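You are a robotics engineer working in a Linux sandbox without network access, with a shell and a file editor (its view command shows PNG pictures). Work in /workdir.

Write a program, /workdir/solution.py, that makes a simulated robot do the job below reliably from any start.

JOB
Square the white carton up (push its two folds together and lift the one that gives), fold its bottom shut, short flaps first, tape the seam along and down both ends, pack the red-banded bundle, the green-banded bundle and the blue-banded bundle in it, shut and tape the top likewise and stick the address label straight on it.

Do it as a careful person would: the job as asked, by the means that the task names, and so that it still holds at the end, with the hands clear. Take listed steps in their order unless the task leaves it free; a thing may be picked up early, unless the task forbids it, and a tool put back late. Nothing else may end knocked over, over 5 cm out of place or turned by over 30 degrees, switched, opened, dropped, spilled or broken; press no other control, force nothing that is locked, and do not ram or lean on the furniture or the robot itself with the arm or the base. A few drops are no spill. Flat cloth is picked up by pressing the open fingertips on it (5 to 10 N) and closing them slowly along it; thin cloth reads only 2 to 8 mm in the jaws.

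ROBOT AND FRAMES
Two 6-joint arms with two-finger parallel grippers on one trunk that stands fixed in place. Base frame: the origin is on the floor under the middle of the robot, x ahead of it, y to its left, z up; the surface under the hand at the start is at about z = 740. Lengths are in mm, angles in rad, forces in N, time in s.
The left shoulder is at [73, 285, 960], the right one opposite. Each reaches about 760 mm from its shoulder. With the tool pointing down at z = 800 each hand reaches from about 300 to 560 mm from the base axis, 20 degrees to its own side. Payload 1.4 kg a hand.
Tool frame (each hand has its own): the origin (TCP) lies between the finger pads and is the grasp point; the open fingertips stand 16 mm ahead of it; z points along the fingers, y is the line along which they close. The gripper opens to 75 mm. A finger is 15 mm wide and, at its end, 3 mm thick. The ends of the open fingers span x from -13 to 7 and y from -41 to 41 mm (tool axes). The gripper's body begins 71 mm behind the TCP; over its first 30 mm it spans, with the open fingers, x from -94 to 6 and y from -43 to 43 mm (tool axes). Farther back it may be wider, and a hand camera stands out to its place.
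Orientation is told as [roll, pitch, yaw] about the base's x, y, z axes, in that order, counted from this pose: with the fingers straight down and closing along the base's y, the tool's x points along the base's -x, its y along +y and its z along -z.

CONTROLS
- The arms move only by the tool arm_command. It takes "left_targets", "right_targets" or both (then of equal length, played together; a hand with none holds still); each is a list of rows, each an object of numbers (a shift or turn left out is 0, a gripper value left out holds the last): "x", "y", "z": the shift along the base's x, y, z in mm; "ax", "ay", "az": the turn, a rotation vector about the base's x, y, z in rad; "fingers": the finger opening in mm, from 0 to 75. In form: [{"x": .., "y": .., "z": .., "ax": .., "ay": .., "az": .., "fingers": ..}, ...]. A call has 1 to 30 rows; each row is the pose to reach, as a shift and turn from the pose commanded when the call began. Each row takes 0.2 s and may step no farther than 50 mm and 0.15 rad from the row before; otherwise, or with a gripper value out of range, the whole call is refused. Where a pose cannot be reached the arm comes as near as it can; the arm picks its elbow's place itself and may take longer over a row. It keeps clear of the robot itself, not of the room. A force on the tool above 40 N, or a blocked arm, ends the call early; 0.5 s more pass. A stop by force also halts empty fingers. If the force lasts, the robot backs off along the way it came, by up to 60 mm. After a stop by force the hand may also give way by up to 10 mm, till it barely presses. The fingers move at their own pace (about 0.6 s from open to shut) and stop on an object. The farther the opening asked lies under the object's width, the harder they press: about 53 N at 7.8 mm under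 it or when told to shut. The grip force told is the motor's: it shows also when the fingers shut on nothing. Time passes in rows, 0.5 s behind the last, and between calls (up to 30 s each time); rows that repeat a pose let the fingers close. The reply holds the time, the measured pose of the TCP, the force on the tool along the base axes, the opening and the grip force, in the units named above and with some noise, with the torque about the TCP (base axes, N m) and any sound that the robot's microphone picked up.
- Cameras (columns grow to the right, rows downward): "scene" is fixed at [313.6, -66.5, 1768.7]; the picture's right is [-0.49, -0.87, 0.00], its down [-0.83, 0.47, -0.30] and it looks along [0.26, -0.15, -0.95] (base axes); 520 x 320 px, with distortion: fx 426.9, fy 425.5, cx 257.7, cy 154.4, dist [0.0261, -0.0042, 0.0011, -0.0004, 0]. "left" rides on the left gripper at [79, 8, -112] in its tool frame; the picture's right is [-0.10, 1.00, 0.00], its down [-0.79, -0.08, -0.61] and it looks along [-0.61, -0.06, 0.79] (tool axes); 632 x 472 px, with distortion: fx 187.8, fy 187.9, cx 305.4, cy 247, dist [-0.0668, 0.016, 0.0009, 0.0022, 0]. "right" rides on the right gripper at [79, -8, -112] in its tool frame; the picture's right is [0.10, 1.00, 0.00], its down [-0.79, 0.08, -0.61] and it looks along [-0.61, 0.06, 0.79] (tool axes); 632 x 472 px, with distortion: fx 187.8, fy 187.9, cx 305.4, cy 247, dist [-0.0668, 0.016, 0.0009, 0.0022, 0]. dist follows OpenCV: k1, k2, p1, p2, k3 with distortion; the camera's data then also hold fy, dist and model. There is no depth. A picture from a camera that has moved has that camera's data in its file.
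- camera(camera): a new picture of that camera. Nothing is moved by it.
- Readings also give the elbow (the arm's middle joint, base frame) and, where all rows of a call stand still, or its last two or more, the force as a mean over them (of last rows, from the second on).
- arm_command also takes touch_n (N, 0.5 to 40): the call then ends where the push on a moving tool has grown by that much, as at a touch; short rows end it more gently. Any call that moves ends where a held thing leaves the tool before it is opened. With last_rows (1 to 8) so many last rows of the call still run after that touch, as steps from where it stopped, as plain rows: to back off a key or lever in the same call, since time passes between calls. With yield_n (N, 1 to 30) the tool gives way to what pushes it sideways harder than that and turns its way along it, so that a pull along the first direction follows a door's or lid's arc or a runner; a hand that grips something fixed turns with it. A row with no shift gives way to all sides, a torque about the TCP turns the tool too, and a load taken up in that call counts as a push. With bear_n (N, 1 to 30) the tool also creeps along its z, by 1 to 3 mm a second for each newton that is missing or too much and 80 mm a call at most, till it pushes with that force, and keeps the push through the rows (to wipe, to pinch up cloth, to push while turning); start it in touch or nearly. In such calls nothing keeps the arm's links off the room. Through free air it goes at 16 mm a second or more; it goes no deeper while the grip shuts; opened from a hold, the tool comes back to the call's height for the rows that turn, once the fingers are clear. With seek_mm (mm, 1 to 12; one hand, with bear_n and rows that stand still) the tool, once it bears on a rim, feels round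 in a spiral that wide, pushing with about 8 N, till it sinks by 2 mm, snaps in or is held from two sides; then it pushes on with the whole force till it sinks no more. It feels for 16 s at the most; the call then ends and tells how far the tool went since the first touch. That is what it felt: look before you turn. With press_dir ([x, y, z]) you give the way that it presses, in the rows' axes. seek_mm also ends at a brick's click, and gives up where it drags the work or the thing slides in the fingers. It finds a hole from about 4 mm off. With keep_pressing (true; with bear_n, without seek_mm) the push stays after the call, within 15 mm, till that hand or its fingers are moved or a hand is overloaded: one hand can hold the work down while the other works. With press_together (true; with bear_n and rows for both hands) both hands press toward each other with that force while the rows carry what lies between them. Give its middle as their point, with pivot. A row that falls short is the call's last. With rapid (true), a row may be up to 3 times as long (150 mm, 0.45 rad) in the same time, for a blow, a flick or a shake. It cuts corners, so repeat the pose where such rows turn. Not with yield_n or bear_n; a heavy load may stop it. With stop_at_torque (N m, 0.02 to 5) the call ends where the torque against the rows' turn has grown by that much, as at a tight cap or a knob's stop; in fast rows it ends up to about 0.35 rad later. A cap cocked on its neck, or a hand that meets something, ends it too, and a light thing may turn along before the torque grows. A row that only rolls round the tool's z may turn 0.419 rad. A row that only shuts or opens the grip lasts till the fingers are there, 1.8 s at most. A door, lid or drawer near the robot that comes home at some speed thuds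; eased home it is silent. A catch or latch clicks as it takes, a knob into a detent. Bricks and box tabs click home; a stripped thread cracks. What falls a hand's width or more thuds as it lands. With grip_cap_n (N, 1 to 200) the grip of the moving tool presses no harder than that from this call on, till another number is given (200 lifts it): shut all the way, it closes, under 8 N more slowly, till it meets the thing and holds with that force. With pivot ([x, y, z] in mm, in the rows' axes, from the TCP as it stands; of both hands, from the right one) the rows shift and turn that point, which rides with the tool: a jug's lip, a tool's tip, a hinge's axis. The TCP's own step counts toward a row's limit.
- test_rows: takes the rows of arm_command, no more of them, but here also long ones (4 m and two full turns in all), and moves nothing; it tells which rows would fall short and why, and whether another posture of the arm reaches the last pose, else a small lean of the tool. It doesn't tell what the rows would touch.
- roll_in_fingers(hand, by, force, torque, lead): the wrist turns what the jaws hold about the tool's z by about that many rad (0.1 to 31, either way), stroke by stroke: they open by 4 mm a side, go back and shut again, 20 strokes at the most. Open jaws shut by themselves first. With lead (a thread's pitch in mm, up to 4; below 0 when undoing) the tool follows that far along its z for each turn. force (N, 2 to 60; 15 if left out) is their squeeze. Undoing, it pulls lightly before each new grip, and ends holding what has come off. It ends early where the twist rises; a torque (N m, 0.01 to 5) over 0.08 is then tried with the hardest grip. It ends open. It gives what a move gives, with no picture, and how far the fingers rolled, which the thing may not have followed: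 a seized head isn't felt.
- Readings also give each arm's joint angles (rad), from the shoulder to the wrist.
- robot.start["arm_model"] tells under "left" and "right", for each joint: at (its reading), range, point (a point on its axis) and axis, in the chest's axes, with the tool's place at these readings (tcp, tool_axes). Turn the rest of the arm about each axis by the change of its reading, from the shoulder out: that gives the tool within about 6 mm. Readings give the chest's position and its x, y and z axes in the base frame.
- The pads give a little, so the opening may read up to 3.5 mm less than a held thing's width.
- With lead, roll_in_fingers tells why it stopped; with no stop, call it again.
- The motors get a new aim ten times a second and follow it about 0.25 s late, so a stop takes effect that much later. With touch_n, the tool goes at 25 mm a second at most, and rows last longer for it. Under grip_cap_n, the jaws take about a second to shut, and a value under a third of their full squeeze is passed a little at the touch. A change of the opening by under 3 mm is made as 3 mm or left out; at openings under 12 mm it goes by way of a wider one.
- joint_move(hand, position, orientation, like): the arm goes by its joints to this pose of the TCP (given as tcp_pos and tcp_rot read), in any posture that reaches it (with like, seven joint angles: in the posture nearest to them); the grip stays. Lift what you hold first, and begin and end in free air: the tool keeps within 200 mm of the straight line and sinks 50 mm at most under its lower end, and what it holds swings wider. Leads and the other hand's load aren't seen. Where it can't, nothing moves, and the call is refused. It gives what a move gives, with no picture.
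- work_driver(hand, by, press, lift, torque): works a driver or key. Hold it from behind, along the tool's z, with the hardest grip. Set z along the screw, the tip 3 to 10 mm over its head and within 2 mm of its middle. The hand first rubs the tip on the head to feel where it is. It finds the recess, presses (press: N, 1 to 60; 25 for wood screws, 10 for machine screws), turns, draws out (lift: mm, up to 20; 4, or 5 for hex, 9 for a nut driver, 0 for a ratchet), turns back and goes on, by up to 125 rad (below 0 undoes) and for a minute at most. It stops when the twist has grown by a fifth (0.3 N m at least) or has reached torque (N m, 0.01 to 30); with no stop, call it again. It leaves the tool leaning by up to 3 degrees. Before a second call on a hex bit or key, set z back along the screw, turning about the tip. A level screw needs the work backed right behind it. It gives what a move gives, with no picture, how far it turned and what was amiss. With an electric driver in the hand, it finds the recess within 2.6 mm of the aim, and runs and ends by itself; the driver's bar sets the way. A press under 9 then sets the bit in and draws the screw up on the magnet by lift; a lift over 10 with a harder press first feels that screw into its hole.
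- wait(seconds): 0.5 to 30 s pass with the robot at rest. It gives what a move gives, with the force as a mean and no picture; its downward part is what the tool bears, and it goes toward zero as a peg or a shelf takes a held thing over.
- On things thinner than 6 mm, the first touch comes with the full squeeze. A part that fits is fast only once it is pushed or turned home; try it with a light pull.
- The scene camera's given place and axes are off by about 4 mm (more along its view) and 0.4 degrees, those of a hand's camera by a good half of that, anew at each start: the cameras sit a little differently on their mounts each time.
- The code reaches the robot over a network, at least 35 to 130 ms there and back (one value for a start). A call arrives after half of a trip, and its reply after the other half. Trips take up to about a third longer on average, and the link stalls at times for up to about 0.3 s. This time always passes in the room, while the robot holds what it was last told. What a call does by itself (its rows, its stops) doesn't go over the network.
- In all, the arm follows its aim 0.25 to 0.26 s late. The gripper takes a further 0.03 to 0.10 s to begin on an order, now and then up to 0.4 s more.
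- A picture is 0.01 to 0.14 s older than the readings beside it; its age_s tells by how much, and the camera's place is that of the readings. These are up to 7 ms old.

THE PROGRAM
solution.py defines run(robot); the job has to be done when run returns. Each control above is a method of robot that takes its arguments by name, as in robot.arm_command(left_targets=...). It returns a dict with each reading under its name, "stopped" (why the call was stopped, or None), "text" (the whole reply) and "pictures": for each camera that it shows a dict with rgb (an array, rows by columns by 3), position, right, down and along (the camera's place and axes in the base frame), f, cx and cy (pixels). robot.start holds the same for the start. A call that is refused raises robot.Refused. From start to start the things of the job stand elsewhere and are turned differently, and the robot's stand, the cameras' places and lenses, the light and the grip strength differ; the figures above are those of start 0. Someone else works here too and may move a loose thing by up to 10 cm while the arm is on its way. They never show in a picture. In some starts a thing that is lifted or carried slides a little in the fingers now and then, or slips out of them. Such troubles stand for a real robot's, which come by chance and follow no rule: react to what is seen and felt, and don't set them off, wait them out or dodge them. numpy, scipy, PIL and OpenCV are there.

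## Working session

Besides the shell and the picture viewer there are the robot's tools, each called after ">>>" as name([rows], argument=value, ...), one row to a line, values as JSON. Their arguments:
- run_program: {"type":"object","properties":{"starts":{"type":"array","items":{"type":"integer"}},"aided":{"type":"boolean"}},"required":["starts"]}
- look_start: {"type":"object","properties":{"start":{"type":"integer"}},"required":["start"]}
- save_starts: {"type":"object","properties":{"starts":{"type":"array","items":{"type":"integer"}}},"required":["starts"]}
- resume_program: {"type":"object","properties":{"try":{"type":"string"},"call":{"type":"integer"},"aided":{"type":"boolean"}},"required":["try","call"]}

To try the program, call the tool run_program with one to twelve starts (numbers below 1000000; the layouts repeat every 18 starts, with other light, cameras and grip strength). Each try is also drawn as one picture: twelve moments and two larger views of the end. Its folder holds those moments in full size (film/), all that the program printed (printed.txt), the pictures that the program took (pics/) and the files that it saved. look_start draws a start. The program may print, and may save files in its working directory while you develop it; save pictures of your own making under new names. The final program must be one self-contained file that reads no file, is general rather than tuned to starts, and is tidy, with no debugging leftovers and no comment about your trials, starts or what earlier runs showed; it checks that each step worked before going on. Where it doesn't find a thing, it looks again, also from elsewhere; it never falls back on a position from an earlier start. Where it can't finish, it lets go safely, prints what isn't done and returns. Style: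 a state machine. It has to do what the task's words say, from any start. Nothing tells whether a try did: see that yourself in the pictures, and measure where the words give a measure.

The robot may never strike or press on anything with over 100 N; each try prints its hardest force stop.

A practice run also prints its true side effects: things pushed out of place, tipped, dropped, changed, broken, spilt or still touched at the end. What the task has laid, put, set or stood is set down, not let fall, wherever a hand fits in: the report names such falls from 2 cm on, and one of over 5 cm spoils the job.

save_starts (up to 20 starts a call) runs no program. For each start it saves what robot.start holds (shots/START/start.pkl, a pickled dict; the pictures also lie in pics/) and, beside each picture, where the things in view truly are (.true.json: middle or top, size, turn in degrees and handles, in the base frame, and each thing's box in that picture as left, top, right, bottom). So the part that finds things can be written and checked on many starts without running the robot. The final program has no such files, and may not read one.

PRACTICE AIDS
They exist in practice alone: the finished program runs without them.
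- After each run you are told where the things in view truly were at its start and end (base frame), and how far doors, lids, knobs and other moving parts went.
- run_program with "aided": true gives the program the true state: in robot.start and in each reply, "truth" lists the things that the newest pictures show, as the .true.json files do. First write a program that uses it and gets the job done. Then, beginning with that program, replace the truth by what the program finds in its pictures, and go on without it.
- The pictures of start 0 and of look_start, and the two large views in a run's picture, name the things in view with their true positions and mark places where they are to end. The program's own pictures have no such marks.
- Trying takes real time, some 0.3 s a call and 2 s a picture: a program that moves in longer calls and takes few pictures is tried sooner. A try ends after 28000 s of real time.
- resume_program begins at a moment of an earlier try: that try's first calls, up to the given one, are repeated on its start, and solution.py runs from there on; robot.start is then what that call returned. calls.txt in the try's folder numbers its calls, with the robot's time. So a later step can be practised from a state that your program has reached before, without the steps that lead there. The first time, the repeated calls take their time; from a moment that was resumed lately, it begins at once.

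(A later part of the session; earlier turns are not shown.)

```bash
cd /workdir && wc -l src/*.py && cat src/l_tape.py && cat src/w_run.py && cat src/e2.py
```

```text
   334 src/a_core.py
   305 src/b_body.py
   273 src/c_see.py
   146 src/d_carton.py
   133 src/dbg.py
    16 src/e1.py
     8 src/e2.py
    19 src/e3.py
    74 src/e_things.py
    97 src/f_job.py
   114 src/g_survey.py
   146 src/h_bundles.py
   118 src/i_open.py
   185 src/j_stand.py
   128 src/k_shut.py
   168 src/l_gun.py
   117 src/l_tape.py
    79 src/m_flip.py
    16 src/n_pack.py
    28 src/w_run.py
  2504 total


# ---------------------------------------------------------------- taping

ROLLER, ROLLER_RADIUS = np.array([108.0, -59, 0]), 12.5
TAPE_TRACK = [(140, -45, 85), (131, 22, 85), (25, 15, 82), (-104, 15, 18), (-133, 20, 10), (-126, -21, -10), (-126, -63, 0),
             
              (-126, -63, 45), (-160, -63, 40)]     # the roller's x and z in the lid's frame, the handle's rise


def gun_pose(x, z, rise):
    """The gun in the lid's frame, its handle leading to the left."""
    return placed([x, 0, z], about(Y, rise * DEG) @ about(X, math.pi / 2), ROLLER)


def held_balls(grip, balls):
    return np.column_stack([grip.local(balls[:, :3]), balls[:, 3]])


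def work_scores(job, poses):
    """Scores an array of poses of the standing carton for having its top shut and taped there."""
    carton, grip, ignore = Carton(Pose()), gun_grip(tilt=-3), ('arm', 'carton')
    jobs = [(job.right, [carton.lid @ gun_pose(*mark) @ grip for mark in TAPE_TRACK], 22, held_balls(grip, GUN_BALLS)),
            (job.left, [long_step(carton, side, angle, roll, 0).pose + 20 * Z * (angle == 0)
                        for side in LONG for angle, roll in ((0, 12), (90, 0))], 75, NO_LOAD),
            (job.right, [bridge_step(carton, 85, 0).pose, bridge_step(carton, 0, 0).pose,
                         latch_step(carton, 4, 0).pose], 0, NO_LOAD)]
    if poses.p[0, 2] < ON_FLAPS - 30:
        jobs.append((job.right, [packing_path(place)[k] @ packing_grip(place) for place in range(3) for k in (0, -1)],
                     60, NO_LOAD))
    scores = [job.rate(arm, poses[:, None] @ stack(keys), opening=opening, load=load, ignore=ignore).min(1)
              for arm, keys, opening, load in jobs]
    foot = poses.at(grid((-113, 0, 113), (-78, 0, 78), [0])) * [1, 1, 0] + (TABLE + 30) * Z
    crossing = (poses.p[:, 1] + 235) / 100      # farther to the right, the forearms meet as the left end is taped
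    return np.min(scores + [job.table_room(foot, ('carton',), 45) / 25, crossing], 0)


def work_place(job, height):
    """The best pose for the standing carton, with room for its being set down a little off."""
    xs, ys, yaws = range(380, 521, 14), range(-224, -83, 12), range(-104, -71, 4)
    poses = slid(Pose(height * Z), grid(xs, ys, yaws))
    score = np.clip(work_scores(job, poses), -0.5, 1).reshape(len(xs), len(ys), -1)
    return poses[(uniform_filter(score, 3, mode='constant') + 0.3 * score).argmax()]


def steadying_pose(job, carton, postures):
    """A pose of the left fingertips on the lid, beside the seam and clear of some postures of the right arm."""
    turns = TURNS[TURNS[:, 2, 2] < -0.4]
    poses = join(*(placed(carton.lid.at(spot), turns, TIP) for spot in grid((-40, -65, -85), (-52, 52), [BOARD])))
    poses = poses[job.left.reach(poses + 45 * Z)[1] > 0.03]
    poses = poses[job.rate(job.left, poses, opening=0, touching=True, ignore=('arm',)) > 0.4]
    q = job.left.reach(poses)[0]
    options = dict(opening=0, touching=True, ignore=('carton',), other_q=postures)
    room = np.minimum(*(job.clearance(job.left, q + force * job.left.torques(q, -Z, TIP) / STIFFNESS, **options)
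                        for force in (0, 6)))
    job.trace('steady', room.max())
    return poses[(np.minimum(room, 20) - 5 * poses.R[:, 2, 2]).argmax()]


def tape(job):
    """Rolls the gun up the right end, along the seam and down the left end, and tips it to cut the tape."""
    left, right = job.arms
    carton, felt = job.carton, np.zeros(3)
    along, wall, top = carton.pose.R[:, 0], HALF[0] + BOARD + ROLLER_RADIUS, BOARD + ROLLER_RADIUS

    def pose(x, z, rise):
        return carton.lid @ (gun_pose(x, z, rise) + felt) @ job.gun_hold

    def roll(*marks):
        """Marks hold the roller's x and z, the handle's rise, and the pushes along x and down."""
        point = job.gun_hold.local(ROLLER)
        job.follow({right: [Step(pose(*mark[:3]), mark[3] * along - mark[4] * Z, point=point) for mark in marks]}, 45)
        job.trace(marks[-1])
        return np.clip(lag(right) @ carton.pose.R, -8, 8)

    def postures(*marks):
        return right.reach(stack([pose(*mark) for mark in marks]))[0]

    job.travel(right, pose(165, -30, 85), pace=0.7)
    check_hold(job)
    roll((140, -45, 85, 0, 0))
    job.settle(right)
    job.move(left, left.aim.pose, push=2 * along - 12 * Z, point=PADDLE)
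    roll((wall, -45, 85, -3, 0))
    felt[0] = roll((wall, -45, 85, -7, 0), (wall, -45, 85, -7, 0))[0]
    roll((wall, -13, 85, -6.5, -1))
    job.move(left, left.aim.pose, push=-12 * Z, point=PADDLE)
    roll((127, -13, 85, 0, 0), (131, 22, 85, 0, -1), (104, 22, 82, 0, 0))
    felt[2] = roll((104, top, 82, 0, 3), (104, top, 82, 0, 7))[2]
    roll((65, top, 82, -1, 7), (25, top, 82, -1, 7))

    job.follow({left: [Step(left.aim.pose), Step(left.aim.pose + (70 * Z - 40 * along))]}, 80)
    job.make_way(left, postures((25, top, 82), (-20, top, 60), (-65, top, 38), *TAPE_TRACK[3:]))
    roll((-20, top, 60, -1, 7), (-65, top, 38, -1, 7), (-104, top, 18, -1, 7))
    roll((-106, 18, 18, 0, 0), (-133, 20, 10, 0, 0), (-133, -21, -10, 0, 0))
    job.settle(right)

    steady = steadying_pose(job, carton, postures((-wall, -21, -10), (-wall, -63, 0)))
    job.travel(left, steady + 25 * Z, 0, margin=10)
    job.settle(left, 1.5)
    job.follow({left: [Step(steady, -4 * Z), Step(steady, -10.5 * Z - 2.5 * along)]}, 60)
    roll((-wall, -21, -10, 2.5, 0), (-wall, -21, -10, 6.5, 0))
    roll((-wall, -63, 0, 6.5, 1))
    roll((-wall, -63, 0, 0, 0))
    job.follow({left: [Step(steady), Step(steady + 45 * Z)]}, 80)
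    job.make_way(left, postures((-wall, -63, 0), (-wall, -63, 25), *TAPE_TRACK[-2:]))
    roll((-wall, -63, 52, 0, 0))
    roll((-160, -63, 45, 0, 0), (-190, -30, 35, 0, 0))
    return put_gun_down


def check_tape(job):
    return None


def take_label(job):
    return None


# ---------------------------------------------------------------- the state machine

PATIENCE = 3


def run(robot):
    work(Job(robot), survey)


def work(job, state):
    failures, visits = Counter(), Counter()
    while state:
        visits[state] += 1
        try:
            if visits[state] > 14:
                raise Failed('it does not get on')
            state = enter(job, state)
        except (Failed, job.robot.Refused) as reason:
            failures[state] += 1
            print(f'{state.__name__}: {reason}')
            if failures[state] > PATIENCE:
                return


def enter(job, state):
    return state(job)
PATIENCE = 1
traced('sight_carton', lambda r, job, s, *a, **k: f'{s.call}{s.arm.name[0]} {r and kdiff(r, true_box(s.truth))}')
traced('find_carton', lambda r, job, *a, **k: kdiff(r, true_box(now(job))))
def true_gun(T): return true_pose_of('red tape gun', T) @ Pose([31.4, 6.2, 29])
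traced('locate', lambda r, shots, o, *a, **k: f"{shots[0].call} {r[1]:.2f} " + (f"{off(r[0], true_gun(shots[0].truth))} z{r[0].p[2] - GUN_HEIGHT:.0f}" if o is GUN and 'red tape gun' in shots[0].truth else ''))
def tapes(job): print('    ', [{k: v for k, v in t.items() if k not in ('box',)} for n, t in now(job).items() if 'tape' in n or 'label' in n])
def main(job):
    work(job, globals()[FIRST] if STATE else survey); tapes(job)
```

```bash
cd /workdir && cat src/a_core.py src/b_body.py
```

```text
import math
from collections import Counter

import cv2
import numpy as np
from scipy.ndimage import map_coordinates, uniform_filter
from scipy.spatial.transform import Rotation

X, Y, Z = np.eye(3)
TABLE = 740.0
DEG = math.pi / 180


class Failed(Exception):
    """A step could not be done."""


# ---------------------------------------------------------------- geometry

def norm(v):
    return np.linalg.norm(v, axis=-1)


def unit(v):
    v = np.asarray(v, float)
    return v / norm(v)[..., None]


def turn(v):
    """Rotation matrix of a rotation vector (or of an array of them)."""
    return Rotation.from_rotvec(np.asarray(v, float)).as_matrix()


def turn_of(R):
    return Rotation.from_matrix(R).as_rotvec()


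def about(axis, angle):
    """Rotation matrices about one unit axis."""
    K = np.array([[0, -axis[2], axis[1]], [axis[2], 0, -axis[0]], [-axis[1], axis[0], 0]], float)
    angle = np.asarray(angle, float)[..., None, None]
    return np.eye(3) + np.sin(angle) * K + (1 - np.cos(angle)) * (K @ K)


def wrap(angle):
    return (angle + math.pi) % (2 * math.pi) - math.pi


def axes(z, x=None, y=None):
    """Rotation matrix with this z axis and, as nearly as can be, this x or y axis."""
    z = unit(z)
    if x is None:
        x = np.cross(y, z)
    x = unit(x - z * np.dot(x, z))
    return np.column_stack([x, np.cross(z, x), z])


class Pose:
    """A rigid placement; p and R may carry leading array dimensions."""

    def __init__(self, p=(0, 0, 0), R=np.eye(3)):
        self.p, self.R = np.array(p, float), np.array(R, float)
        if self.p.shape != self.R.shape[:-1]:
            self.p = self.p + np.zeros(self.R.shape[:-1])
            self.R = self.R + np.zeros(self.p.shape + (3,))

    def __matmul__(self, other):
        return Pose(self.p + (self.R @ other.p[..., None])[..., 0], self.R @ other.R)

    def __add__(self, shift):
        return Pose(self.p + shift, self.R)

    def __getitem__(self, index):
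        return Pose(self.p[index], self.R[index])

    def inverse(self):
        back = np.swapaxes(self.R, -1, -2)
        return Pose(-(back @ self.p[..., None])[..., 0], back)

    def at(self, points):
        """Points of this frame in the outer frame."""
        points = np.asarray(points, float)
        if points.ndim == 1:
            return self.R @ points + self.p
        return points @ np.swapaxes(self.R, -1, -2) + self.p[..., None, :]

    def local(self, points):
        return (np.asarray(points, float) - self.p) @ self.R

    def nudged(self, change):
        """Shifted by change[:3] and turned by change[3:] (degrees), both in its own axes."""
        return self @ Pose(change[:3], turn(np.asarray(change[3:6]) * DEG))

    def toward(self, other, part):
        return Pose(self.p + part * (other.p - self.p), turn(part * turn_of(other.R @ self.R.T)) @ self.R)

    def gap(self, other):
        return norm(other.p - self.p), norm(turn_of(other.R @ self.R.T))


def stack(poses):
    return Pose([pose.p for pose in poses], [pose.R for pose in poses])


def join(*arrays):
    return Pose(np.concatenate([poses.p for poses in arrays]), np.concatenate([poses.R for poses in arrays]))


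def placed(spot, R, point):
    """The pose in orientation R (or an array of them) that puts a point of its own on a spot."""
    return Pose(spot - R @ np.asarray(point, float), R)


def grid(*values):
    """Every combination of the values, one to a row."""
    return np.stack(np.meshgrid(*values, indexing='ij'), -1).reshape(-1, len(values)).astype(float)


def span(reach, step):
    """Values about a step apart, from -reach to reach."""
    return np.linspace(-reach, reach, 2 * round(reach / step) + 1)


def slid(pose, change):
    """A pose shifted along the base's x and y and turned about the upright (degrees); or an array of such."""
    change = np.asarray(change, float)
    return Pose(pose.p + change[..., :3] * [1, 1, 0], about(Z, change[..., 2] * DEG) @ pose.R)


def flat_pose(x, y, yaw, z=TABLE):
    return Pose([x, y, z], about(Z, yaw))


def yaw_of(pose):
    return math.atan2(pose.R[1, 0], pose.R[0, 0])


class Block:
    """An oriented box that the arms keep clear of."""

    def __init__(self, pose, size):
        self.pose, self.half = pose, np.asarray(size, float) / 2

    def distance(self, points):
        d = np.abs(self.pose.local(points)) - self.half
        return norm(np.maximum(d, 0)) + np.minimum(d.max(-1), 0)

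    def hides(self, eye, points):
        """Which of the points lie behind the block, seen from the eye."""
        origin, way = self.pose.local(eye), (points - eye) @ self.pose.R + 1e-9
        a, b = (-self.half - origin) / way, (self.half - origin) / way
        enter, leave = np.minimum(a, b).max(-1), np.maximum(a, b).min(-1)
        return (enter < leave) & (leave > 0) & (enter < 1 - 5 / norm(way))


def block(pose, low, high):
    low, high = np.array(low, float), np.array(high, float)
    return Block(pose @ Pose((low + high) / 2), high - low)


def solve(residual, x, prior, scale, rounds=5):
    """Robust least squares; prior holds each unknown's spread about zero. Gives them and their doubt."""
    x, prior = np.array(x, float), np.asarray(prior, float)
    for k in range(rounds):
        r = residual(x)
        if k % 3 == 0:
            J = np.array([(residual(x + 0.01 * e) - r) / 0.01 for e in np.eye(len(x))]).T
        width = scale * max(1.0, 2.0 ** (rounds - 3 - k))
        weight = 1 / (width ** 2 + r ** 2)
        H = J.T @ (J * weight[:, None]) + np.diag(prior ** -2.0)
        x -= np.linalg.solve(H, J.T @ (weight * r) + x / prior ** 2)
    return x, np.sqrt(np.diag(np.linalg.inv(H)))


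# ---------------------------------------------------------------- arm model

LOW = np.array([-2.583, -1.536, 0.035, -1.536, 0.035, -2.059])
HIGH = np.array([3.019, 2.059, 3.054, 1.536, 3.107, 2.059])
STIFFNESS = np.array([80, 80, 80, 10, 10, 10.0])               # N m per rad, of the joint servos
FLEX = np.array([0.08, 0.08, 0.03, 0.35, 0.35, 0.35]) * DEG    # rad per N m, unseen by the encoders
PLAY = np.array([0, 0, 0, 0.13, 0.13, 0]) * DEG
UPPER_ARM, FOREARM, ELBOW_BEND = 264.0, math.hypot(245, 60), math.atan2(60, 245)
WRIST_TO_TOOL = np.array([44.0, 0, 166.3])
TIP = np.array([0, 0, 16.0])
READ_UPRIGHT = np.diag([-1.0, 1.0, -1.0])
TILTS = turn(sorted((tilt for tilt in grid(*[span(18, 3) * DEG] * 3) if norm(tilt) < 20 * DEG), key=norm))


def hand_balls(opening):
    """The gripper and its camera as balls (x, y, z, radius) in the tool frame."""
    balls = []
    for side in (1, -1):
        for z, xs, r in ((14, (-6, 4), 2), (5, (-13, -4, 4), 3), (-7, (-22, -9, 3), 4.5), (-21, (-32, -15, 1), 7),
                         (-37, (-46, -24, -2), 10), (-58, (-80, -55, -30, -5), 14)):
            balls += [(x, side * (opening / 2 + r), z, r) for x in xs]
        balls += [(x, side * 26, -86, 19) for x in (-77, -44, -11)]
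    balls += [(x, 0, -86, 19) for x in (-77, -11)] + [(-44, 0, z, 35) for z in (-120, -155, -190)]
    balls += [(10, 0, -125, 14), (40, 0, -125, 14), (82, -9, -120, 24), (82, 9, -120, 24)]
    return np.array(balls, float)


class Arm:
    """One arm: its kinematics, what was last read from it, and how far these readings are off."""

    def __init__(self, name):
        self.name, self.side = name, 1 if name == 'left' else -1
        self.base = np.array([60.0, 300.0 * self.side, 960.0])
        self.tool_axes = np.array([[1.0, 0, 0], [0, 0, -self.side], [0, self.side, 0]])
        self.errors = np.zeros(15)      # joint zeros (deg), base shift (mm), camera mount (mm, deg)
        self.fingers = 75.0
        self.hold()
        self.trim = np.zeros(6)
        self.q = self.read = self.sent = self.aim = self.force = self.opening = self.squeeze = self.mount = None

    def hold(self, grip=None, balls=(), weight=0.0):
        """Notes what the hand holds: the tool's pose in its frame, balls that fill it, and its weight."""
        self.load, self.held = np.reshape(balls, (-1, 4)).astype(float), 0.0 if grip is None else self.opening
        self.weight = (0.0, TIP)
        if grip is not None:
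            self.load[:, :3] = grip.local(self.load[:, :3])
            self.weight = (weight, grip.local(0 * X))

    def chain(self, q):
        """Tool pose, joint places and joint axes for joint angles (or an array of them)."""
        q = np.asarray(q, float)
        R0 = about(Z, -self.side * q[..., 0])
        R1, R2, R3 = (R0 @ about(Y, q[..., 1:k].sum(-1)) for k in (2, 3, 4))
        R4 = R3 @ about(-self.side * X, q[..., 4])
        R = R4 @ about(Y, q[..., 5]) @ self.tool_axes
        shoulder = self.base + 20 * R0[..., 0]
        elbow = shoulder + UPPER_ARM * R1[..., 2]
        wrist = elbow + R2 @ np.array([-60.0, 0, 245])
        cross = wrist + 74 * R3[..., 2]
        places = np.stack([shoulder - 20 * R0[..., 0], shoulder, elbow, wrist, cross, cross], -2)
        ways = np.stack([-self.side * R0[..., 2], R0[..., 1], R0[..., 1], R0[..., 1],
                         -self.side * R3[..., 0], R4[..., 1]], -2)
        return Pose(cross + R @ WRIST_TO_TOOL, R), places, ways

    def tool(self, q):
        return self.chain(q)[0]

    @staticmethod
    def outreach(q):
        """How far the wrist's crossing lies in front of the arm's first axis; 0 for an elbow near straight."""
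        upper, fore = q[..., 1], q[..., 1] + q[..., 2] - ELBOW_BEND
        out = 20 + UPPER_ARM * np.sin(upper) + FOREARM * np.sin(fore) + 74 * np.sin(q[..., 1:4].sum(-1))
        return out * (fore - upper > 0.2)

    def joints(self, pose):
        """Joint angles for a tool pose (or an array of them), and their least room to a limit."""
        d = pose.p - pose.R @ WRIST_TO_TOOL - self.base
        heading = np.arctan2(d[..., 1], d[..., 0])
        R = about(Z, -heading) @ pose.R
        q4 = np.arccos(np.clip(-self.side * R[..., 1, 2], -1, 1))
        pitch = np.arctan2(R[..., 0, 2], R[..., 2, 2])
        roll = about(-self.side * X, -q4) @ about(Y, -pitch) @ R @ self.tool_axes.T
        out = np.hypot(d[..., 0], d[..., 1]) - 20 - 74 * np.sin(pitch)
        up = d[..., 2] - 74 * np.cos(pitch)
        c = (out ** 2 + up ** 2 - UPPER_ARM ** 2 - FOREARM ** 2) / (2 * UPPER_ARM * FOREARM)
        bend = np.arccos(np.clip(c, -1, 1))
        q1 = np.arctan2(out, up) - np.arctan2(FOREARM * np.sin(bend), UPPER_ARM + FOREARM * np.cos(bend))
        q2 = bend + ELBOW_BEND
        q = np.stack([-self.side * heading, q1, q2, wrap(pitch - q1 - q2), q4,
                      np.arctan2(roll[..., 0, 2], roll[..., 0, 0])], -1)
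        room = np.minimum(np.minimum(q - LOW, HIGH - q).min(-1), bend - 0.25 - 3 * np.maximum(c - 1, 0))
        return q, room

    def torques(self, q, force, point):
        """Joint torques (N m) that a force at a point of the tool gives."""
        tool, places, ways = self.chain(q)
        levers = tool.at(point)[..., None, :] - places
        return (ways * np.cross(levers, np.asarray(force)[..., None, :])).sum(-1) / 1000

    def sag(self, q, outside=0.0):
        """How far the links bend beyond the encoders, under their weight and outside torques."""
        tool, places, ways = self.chain(q)
        masses = ((1.24, (places[1] + places[2]) / 2), (0.85, (places[2] + places[3]) / 2),
                  (0.46, 0.3 * places[3] + 0.7 * places[4]), (0.35, tool.at([-44, 0, -160])),
                  (0.6, tool.at([-35, 0, -90])))
        torque = np.zeros(6) + outside
        for k, (mass, centre) in enumerate(masses):
            torque[:k + 2] += (ways * np.cross(centre - places, -9.81e-3 * mass * Z)).sum(-1)[:k + 2]
        return FLEX * torque + PLAY * np.tanh(torque / 0.05)

    def order(self, q, torque=0.0):
        """The joint command that holds the arm at q, carries its load and exerts these torques."""
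        torque = torque + self.torques(q, self.weight[0] * Z, self.weight[1])
        return q - self.sag(q, -torque) + torque / STIFFNESS + self.trim

    def row(self, pose, fingers):
        """A row of arm_command that leads to a pose."""
        values = np.r_[pose.p - self.sent.p, turn_of(pose.R @ self.sent.R.T)]
        row = dict(zip(('x', 'y', 'z', 'ax', 'ay', 'az'), map(float, values)))
        if fingers is not None:
            row['fingers'] = self.fingers = float(fingers)
        return row

    def bent(self):
        """The joints as read, with the bending that the present load gives."""
        strain = self.q - self.joints(self.sent)[0]
        strain -= np.clip(strain, -0.7 * DEG, 0.7 * DEG)
        return self.q + self.sag(self.q, strain * STIFFNESS)

    def true_pose(self, bent=None, errors=None):
        bent = self.bent() if bent is None else bent
        errors = self.errors if errors is None else errors
        return self.tool(bent + errors[:6] * DEG) + errors[6:9]

    def reach(self, pose):
        """The readings at which the tool truly stands at this pose, and their room to the limits."""
        q, room = self.joints(pose + -self.errors[6:9])
        q = q - self.errors[:6] * DEG
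        return q, np.minimum(room, np.minimum(q - LOW, HIGH - q).min(-1))

    def attainable(self, pose, point=TIP):
        """A pose, tilted about a point of the tool as little as it takes to be within reach."""
        if self.reach(pose)[1] > -0.015:
            return pose
        poses = placed(pose.at(point), TILTS @ pose.R, point)
        fit = self.reach(poses)[1] > 0
        if not fit.any():
            raise Failed(f'the {self.name} arm cannot reach {np.round(pose.p)}')
        return poses[fit.argmax()]

    def balls(self, q, opening=None, load=None, as_read=False):
        """Centres and radii of balls that fill the arm and its load, for readings q."""
        errors = self.errors * (not as_read)
        tool, places, _ = self.chain(np.asarray(q) + errors[:6] * DEG)
        hand = np.vstack([hand_balls(self.fingers if opening is None else opening),
                          self.load if load is None else load])
        links = [places[..., a, :] * (1 - t) + places[..., a + 1, :] * t
                 for a, t in ((1, 0.45), (1, 0.7), (1, 1), (2, 0.25), (2, 0.5), (2, 0.75), (2, 1), (3, 0.6))]
        centres = np.concatenate([np.stack(links, -2), tool.at(hand[:, :3])], -2) + errors[6:9]
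        return centres, np.r_[42, 42, 52, 48, 44, 40, 42, 40, hand[:, 3]]


# ---------------------------------------------------------------- moving

SHELF_TOP = 856.0
SHELF = block(Pose(), (-130, -432, 815), (163, 432, SHELF_TOP))
FEET = [block(Pose(), (10, y - 45, SHELF_TOP), (125, y + 45, 930)) for y in (-300, 300)]
MAST = block(Pose(), (-125, -62, SHELF_TOP), (-16, 62, 1800))
ROW_MM, ROW_RAD = 46.0, 0.135
NO_LOAD = np.zeros((0, 4))
NEAR_TIP = np.clip(20 + 0.3 * hand_balls(0)[:, 2], 0, None)     # room that the fingers need not keep at work


def all_turns(directions=200, rolls=12):
    """Orientations spread evenly over all that there are."""
    k = np.arange(directions) + 0.5
    up, around = 1 - 2 * k / directions, k * math.pi * (3 - math.sqrt(5))
< truncated lines 352-354 >
...] @ about(Z, np.arange(rolls) * 2 * math.pi / rolls)).reshape(-1, 3, 3)


TURNS = all_turns()


def padded(radii):
    """The radii of an arm's balls with the room that the robot keeps between its arms' links."""
    return radii + np.where(radii >= 35, 24, np.where(radii >= 19, 14, 4))


class Step:
    """Where the tool is to be, the force that it is to exert at a point of it, and the opening."""

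    def __init__(self, pose, push=None, fingers=None, point=TIP):
        self.pose, self.push, self.fingers, self.point = pose, push, fingers, point


def lag(arm):
    """How far the working point of a tool stands off its aim."""
    return arm.true_pose().at(arm.aim.point) - arm.aim.pose.at(arm.aim.point)


class Body:
    """Both arms, moved in terms of where the tools truly are."""

    def __init__(self, robot):
        self.robot = robot
        self.left, self.right = Arm('left'), Arm('right')
        self.arms = (self.left, self.right)
        self.things = {}
        self.random = np.random.default_rng(1)
        self.note(robot.start)
        for arm in self.arms:
            arm.fingers = min(arm.opening, 75.0)
            self.rebase(arm)

    def other(self, arm):
        return self.right if arm is self.left else self.left

    def note(self, reply):
        for arm in self.arms:
            if arm.name + '_tcp_pos' in reply:
                R = Rotation.from_euler('xyz', reply[arm.name + '_tcp_rot']).as_matrix() @ READ_UPRIGHT
                arm.read = Pose(reply[arm.name + '_tcp_pos'], R)
                arm.q = arm.joints(arm.read)[0]
                arm.force = np.array(reply[arm.name + '_contact_force'], float)
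                arm.opening, arm.squeeze = reply[arm.name + '_opening'], reply[arm.name + '_grasp_force']
        return reply

    def rebase(self, arm):
        """Takes the pose as read for the commanded one, as the robot does after a stop."""
        arm.sent, arm.trim = arm.read, np.zeros(6)
        arm.aim = Step(arm.true_pose())

    def command(self, arm, step):
        """The joint command that brings about a step."""
        q = arm.reach(step.pose)[0]
        return arm.order(q, 0.0 if step.push is None else arm.torques(q, step.push, step.point))

    def play(self, paths, **options):
        """Sends rows of (joint command, opening), 30 to a call. Gives the reason of a stop, or None."""
        rows = {arm: [(arm.sent, None)] for arm in paths}
        for k in range(max(map(len, paths.values()))):
            aims = {arm: path[min(k, len(path) - 1)] for arm, path in paths.items()}
            legs = {arm: (rows[arm][-1][0], arm.tool(np.clip(q, LOW, HIGH))) for arm, (q, _) in aims.items()}
            count = max(1, math.ceil(max(np.max(np.divide(a.gap(b), (49, 0.147))) for a, b in legs.values())))
            for arm, (a, b) in legs.items():
                rows[arm] += [(a.toward(b, (n + 1) / count), aims[arm][1]) for n in range(count)]
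        for first in range(1, len(rows[arm]), 30):
            targets = {}
            for arm, own in rows.items():
                targets[arm.name + '_targets'] = [arm.row(*aim) for aim in own[first:first + 30]]
                arm.sent = own[first:first + 30][-1][0]
            reply = self.note(self.robot.arm_command(**targets, **options))
            stopped = reply['stopped'] or next((key for key in reply if 'out of reach' in key), None)
            if stopped:
                for arm in paths:
                    self.rebase(arm)
            for arm in paths:
                if arm.opening < 0.7 * arm.held:
                    arm.hold()
                    raise Failed(f'something has slipped from the {arm.name} hand')
            if stopped:
                return stopped
        return None

    def follow(self, steps, speed=120.0, **options):
        """Takes one or both tools along straight lines through their steps, in time with each other."""
        steps = {arm: [Step(arm.attainable(step.pose, step.point), step.push, step.fingers, step.point) for step in own]
                 for arm, own in steps.items()}
        paths = {arm: [] for arm in steps}
        before = {arm: (arm.aim.pose, arm.joints(arm.sent)[0]) for arm in steps}
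        for k in range(max(map(len, steps.values()))):
            legs, count = {}, 1
            for arm, own in steps.items():
                step = own[min(k, len(own) - 1)]
                (start, q0), q1 = before[arm], self.command(arm, step)
                legs[arm] = (start, step, q0 - arm.reach(start)[0], q1 - arm.reach(step.pose)[0])
                for mm, rad in (start.gap(step.pose), arm.tool(q0).gap(arm.tool(q1))):
                    count = max(count, math.ceil(max(mm, 200 * rad) / min(0.2 * speed, 40)),
                                math.ceil(rad / 0.12))
                before[arm] = (step.pose, q1)
            for arm, (start, step, extra0, extra1) in legs.items():
                for part in np.arange(1, count + 1) / count:
                    q = arm.reach(start.toward(step.pose, part))[0]
                    paths[arm].append((q + extra0 + part * (extra1 - extra0), step.fingers))
        for arm, own in steps.items():
            arm.aim = own[-1]
        stopped = self.play(paths, **options)
        if stopped and 'touch_n' not in options:
            raise Failed('a move was cut short: ' + stopped)
        return stopped

    def move(self, arm, pose, fingers=None, push=None, point=TIP, speed=120.0, **options):
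        return self.follow({arm: [Step(pose, push, fingers, point)]}, speed, **options)

    def shift(self, arm, by, **options):
        return self.move(arm, arm.aim.pose + by, **options)

    def grip(self, arm, fingers, **options):
        """Opens or shuts the fingers where they are, and gives the opening reached."""
        if fingers > 0:
            arm.hold()
        self.play({arm: [(arm.joints(arm.sent)[0], fingers)] * 2}, **options)
        return arm.opening

    def settle(self, arm, within=0.8, tries=3):
        """Works off what joint friction leaves between the aim and the tool, in free air."""
        for _ in range(tries):
            now = arm.true_pose()
            if norm(now.at(TIP) - arm.aim.pose.at(TIP)) < within:
                break
            arm.trim = np.clip(arm.trim + arm.reach(arm.aim.pose)[0] - arm.reach(now)[0], -0.04, 0.04)
            self.follow({arm: [arm.aim]})

    # ------------------------------------------------------------ finding a way

    @staticmethod
    def body_room(arm, q, opening=None, load=None):
        """The least distance of the arm at readings q from the trunk and from its own upper links."""
        centres, radii = arm.balls(q, opening, load, as_read=True)
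        least = (SHELF.distance(centres[..., 3:, :]) - radii[3:] + 7 * (radii[3:] < 8)).min(-1)
        for part in (MAST, *FEET):
            least = np.minimum(least, (part.distance(centres[..., 7:, :]) - radii[7:]).min(-1) - 4)
        own = norm(centres[..., 8:, None, :] - centres[..., None, :5, :]) - radii[8:, None] - (70, 70, 52, 28, 24)
        shoulder = norm(centres[..., 8:, :] - arm.base) - radii[8:] - 75
        return np.minimum(least, np.minimum(own.min((-1, -2)), shoulder.min(-1)))

    def clearance(self, arm, q, opening=None, load=None, ignore=(), other_q=None, touching=False):
        """The least distance of the arm at readings q from the table, the things and the robot."""
        centres, radii = arm.balls(q, opening, load)
        if touching:
            radii[8:8 + len(NEAR_TIP)] -= NEAR_TIP
        least = np.minimum((centres[..., 2] - radii).min(-1) - TABLE, self.body_room(arm, q, opening, load))
        for name, thing in self.things.items():
            if not name.startswith(tuple(ignore)):
                least = np.minimum(least, (thing.distance(centres) - radii).min(-1))
        if 'arm' not in ignore:
            other = self.other(arm)
            places = [other.q, other.joints(other.sent)[0]] if other_q is None else other_q
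            spots, sizes = other.balls(np.reshape(places, (-1, 6)))
            spots, sizes = spots.reshape(-1, 3), np.tile(padded(sizes), len(spots))
            d = (centres ** 2).sum(-1)[..., None] + (spots ** 2).sum(-1) - 2 * centres @ spots.T
            least = np.minimum(least, (np.sqrt(np.maximum(d, 0)) - sizes - padded(radii)[:, None]).min((-1, -2)))
        return least

    def rate(self, arm, poses, push=None, point=TIP, **options):
        """Scores an array of poses by their room to the joint limits and to things; below 0 is unfit."""
        q, room = arm.reach(poses)
        score = np.minimum(room / 0.15, 1)
        fit = room > 0
        if fit.any():
            parts = np.array_split(q[fit], fit.sum() // 300 + 1)
            free = np.concatenate([self.clearance(arm, part, **options) for part in parts])
            if push is not None:
                sent = q[fit] + arm.torques(q[fit], np.broadcast_to(push, poses.p.shape)[fit], point) / STIFFNESS
                free = np.minimum(free, self.body_room(arm, sent, options.get('opening')))
            score[fit] = np.minimum(score[fit], free / 20)
        return score

    @staticmethod
    def sequence(scores, turns=TURNS, stiff=0.5):
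        """The numbers of the orientations, one for each array of scores, that score best and differ least."""
        fit = [np.flatnonzero(score > max(score.max() - 0.6, -0.5)) for score in scores]
        if not all(map(len, fit)):
            raise Failed('no posture fits')
        cost, came = (1 - scores[0][fit[0]]) ** 2, []
        for score, before, now in zip(scores[1:], fit, fit[1:]):
            apart = (3 - turns[now].reshape(-1, 9) @ turns[before].reshape(-1, 9).T)    # about the angle squared
            total = cost + stiff * apart * (1 + 4 * apart)
            came.append(total.argmin(1))
            cost = total.min(1) + (1 - score[now]) ** 2
        path = [int(cost.argmin())]
        for back in came[::-1]:
            path.append(back[path[-1]])
        chosen = [among[k] for among, k in zip(fit, path[::-1])]
        return chosen, min(score[k] for score, k in zip(scores, chosen))

    def way(self, arm, goal, margin, ignore, barred):
        """Corners of a free path in joint space from the arm's aim to the goal, shunning barred postures."""
        start = arm.reach(arm.aim.pose)[0]
        ends = np.array([start, goal])
        at_ends = np.minimum(self.clearance(arm, ends, ignore=ignore) - 1, margin)
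        lever = np.array([550, 550, 420, 260, 190, 120])
        least_out = min(arm.outreach(ends).min() - 20, 110)

        def free(a, b):
            q = np.linspace(a, b, int(np.abs(b - a) @ lever / 14) + 2)
            away = norm((q[:, None] - ends) * lever)
            need = np.minimum(margin, (at_ends + 0.12 * away).min(-1))
            if any((norm((q - one) * lever) < np.minimum(away.min(-1), 110)).any() for one in barred):
                return False
            return (arm.outreach(q) >= least_out).all() and all(
                (self.clearance(arm, q[k::4], ignore=ignore) >= need[k::4]).all() for k in range(min(4, len(q))))

        if free(start, goal):
            return [start, goal]
        trees = [[(start, None)], [(goal, None)]]
        for tree, end in zip(trees, ends):
            tool = arm.tool(end)
            for retreat in (Z, -tool.R[:, 2], unit(Z - tool.R[:, 2] + 1e-6)):
                parent = 0
                for q, room in zip(*arm.joints(stack([tool + far * retreat for far in (40, 80, 130)]))):
                    if room < 0 or not free(tree[parent][0], q):
                        break
                    tree.append((q, parent))
                    parent = len(tree) - 1
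        for k in range(1500):
            spread = 0.25 + k / 500
            target = np.clip(start + self.random.random() * (goal - start) + self.random.normal(0, spread, 6),
                             LOW + 0.05, HIGH - 0.05)
            target[0] = np.clip(target[0], ends[:, 0].min() - 0.5, ends[:, 0].max() + 0.5)
            joined = []
            for tree in (trees if k % 2 else trees[::-1]):
                near = int(norm((np.array([node[0] for node in tree]) - target) * lever).argmin())
                if not joined:
                    target = tree[near][0] + (target - tree[near][0]) * min(
                        1.0, self.random.uniform(40, 200) / norm((target - tree[near][0]) * lever))
                if not free(tree[near][0], target):
                    break
                tree.append((target, near))
                joined.append(tree)
            if len(joined) == 2:
                halves = []
                for tree in trees:
                    index, half = len(tree) - 1, []
                    while index is not None:
                        half.append(tree[index][0])
                        index = tree[index][1]
                    halves.append(half)
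                path = halves[0][::-1] + halves[1][1:]
                for _ in range(40):
                    i, j = sorted(self.random.integers(0, len(path) - 1, 2))
                    a, b = (path[n] + self.random.random() * (path[n + 1] - path[n]) for n in (i, j))
                    if i < j and free(a, b):
                        path[i + 1:j + 1] = [a, b]
                return path
        raise Failed(f'no free way for the {arm.name} arm')

    def travel(self, arm, pose, fingers=None, margin=18.0, ignore=(), pace=1.0):
        """Goes to a pose through free air, around whatever is known to be in the way."""
        pose, barred = arm.attainable(pose), []
        goal = arm.reach(pose)[0]
        for _ in range(3):
            corners = self.way(arm, goal, margin + 12 * len(barred), ignore, barred)
            dense = np.vstack([np.linspace(a, b, int(np.abs(b - a).max() / 0.004) + 2)
                               for a, b in zip(corners, corners[1:])])
            if not self.run_along(arm, dense, fingers, pace):
                arm.aim = Step(pose)
                return
            barred.append(arm.q)
            reached = int(norm(dense - arm.q).argmin())
            self.run_along(arm, dense[max(reached - 45, 0):reached + 1][::-1], None, pace)
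        raise Failed(f'the {arm.name} arm is stopped on its way')

    def run_along(self, arm, dense, fingers, pace):
        """Plays a densely given path in joint space, easing in and out."""
        tools = arm.tool(np.vstack([dense[:1], dense]))
        angles = norm(turn_of(tools.R[1:] @ np.swapaxes(tools.R[:-1], -1, -2)))
        rows = np.cumsum(np.maximum(norm(np.diff(tools.p, axis=0)) / ROW_MM, angles / ROW_RAD)) / pace
        marks = np.linspace(0, rows[-1], math.ceil(rows[-1]) + 1)
        marks = np.r_[marks[min(1, len(marks) - 1)] / 2, marks[1:-1], max(rows[-1] - 0.2, 0), rows[-1]]
        arm.trim, arm.aim = np.zeros(6), Step(arm.true_pose(dense[-1]))
        path = [dense[min(np.searchsorted(rows, mark), len(dense) - 1)] for mark in np.sort(marks)]
        return self.play({arm: [(arm.order(q), fingers) for q in path]})
```

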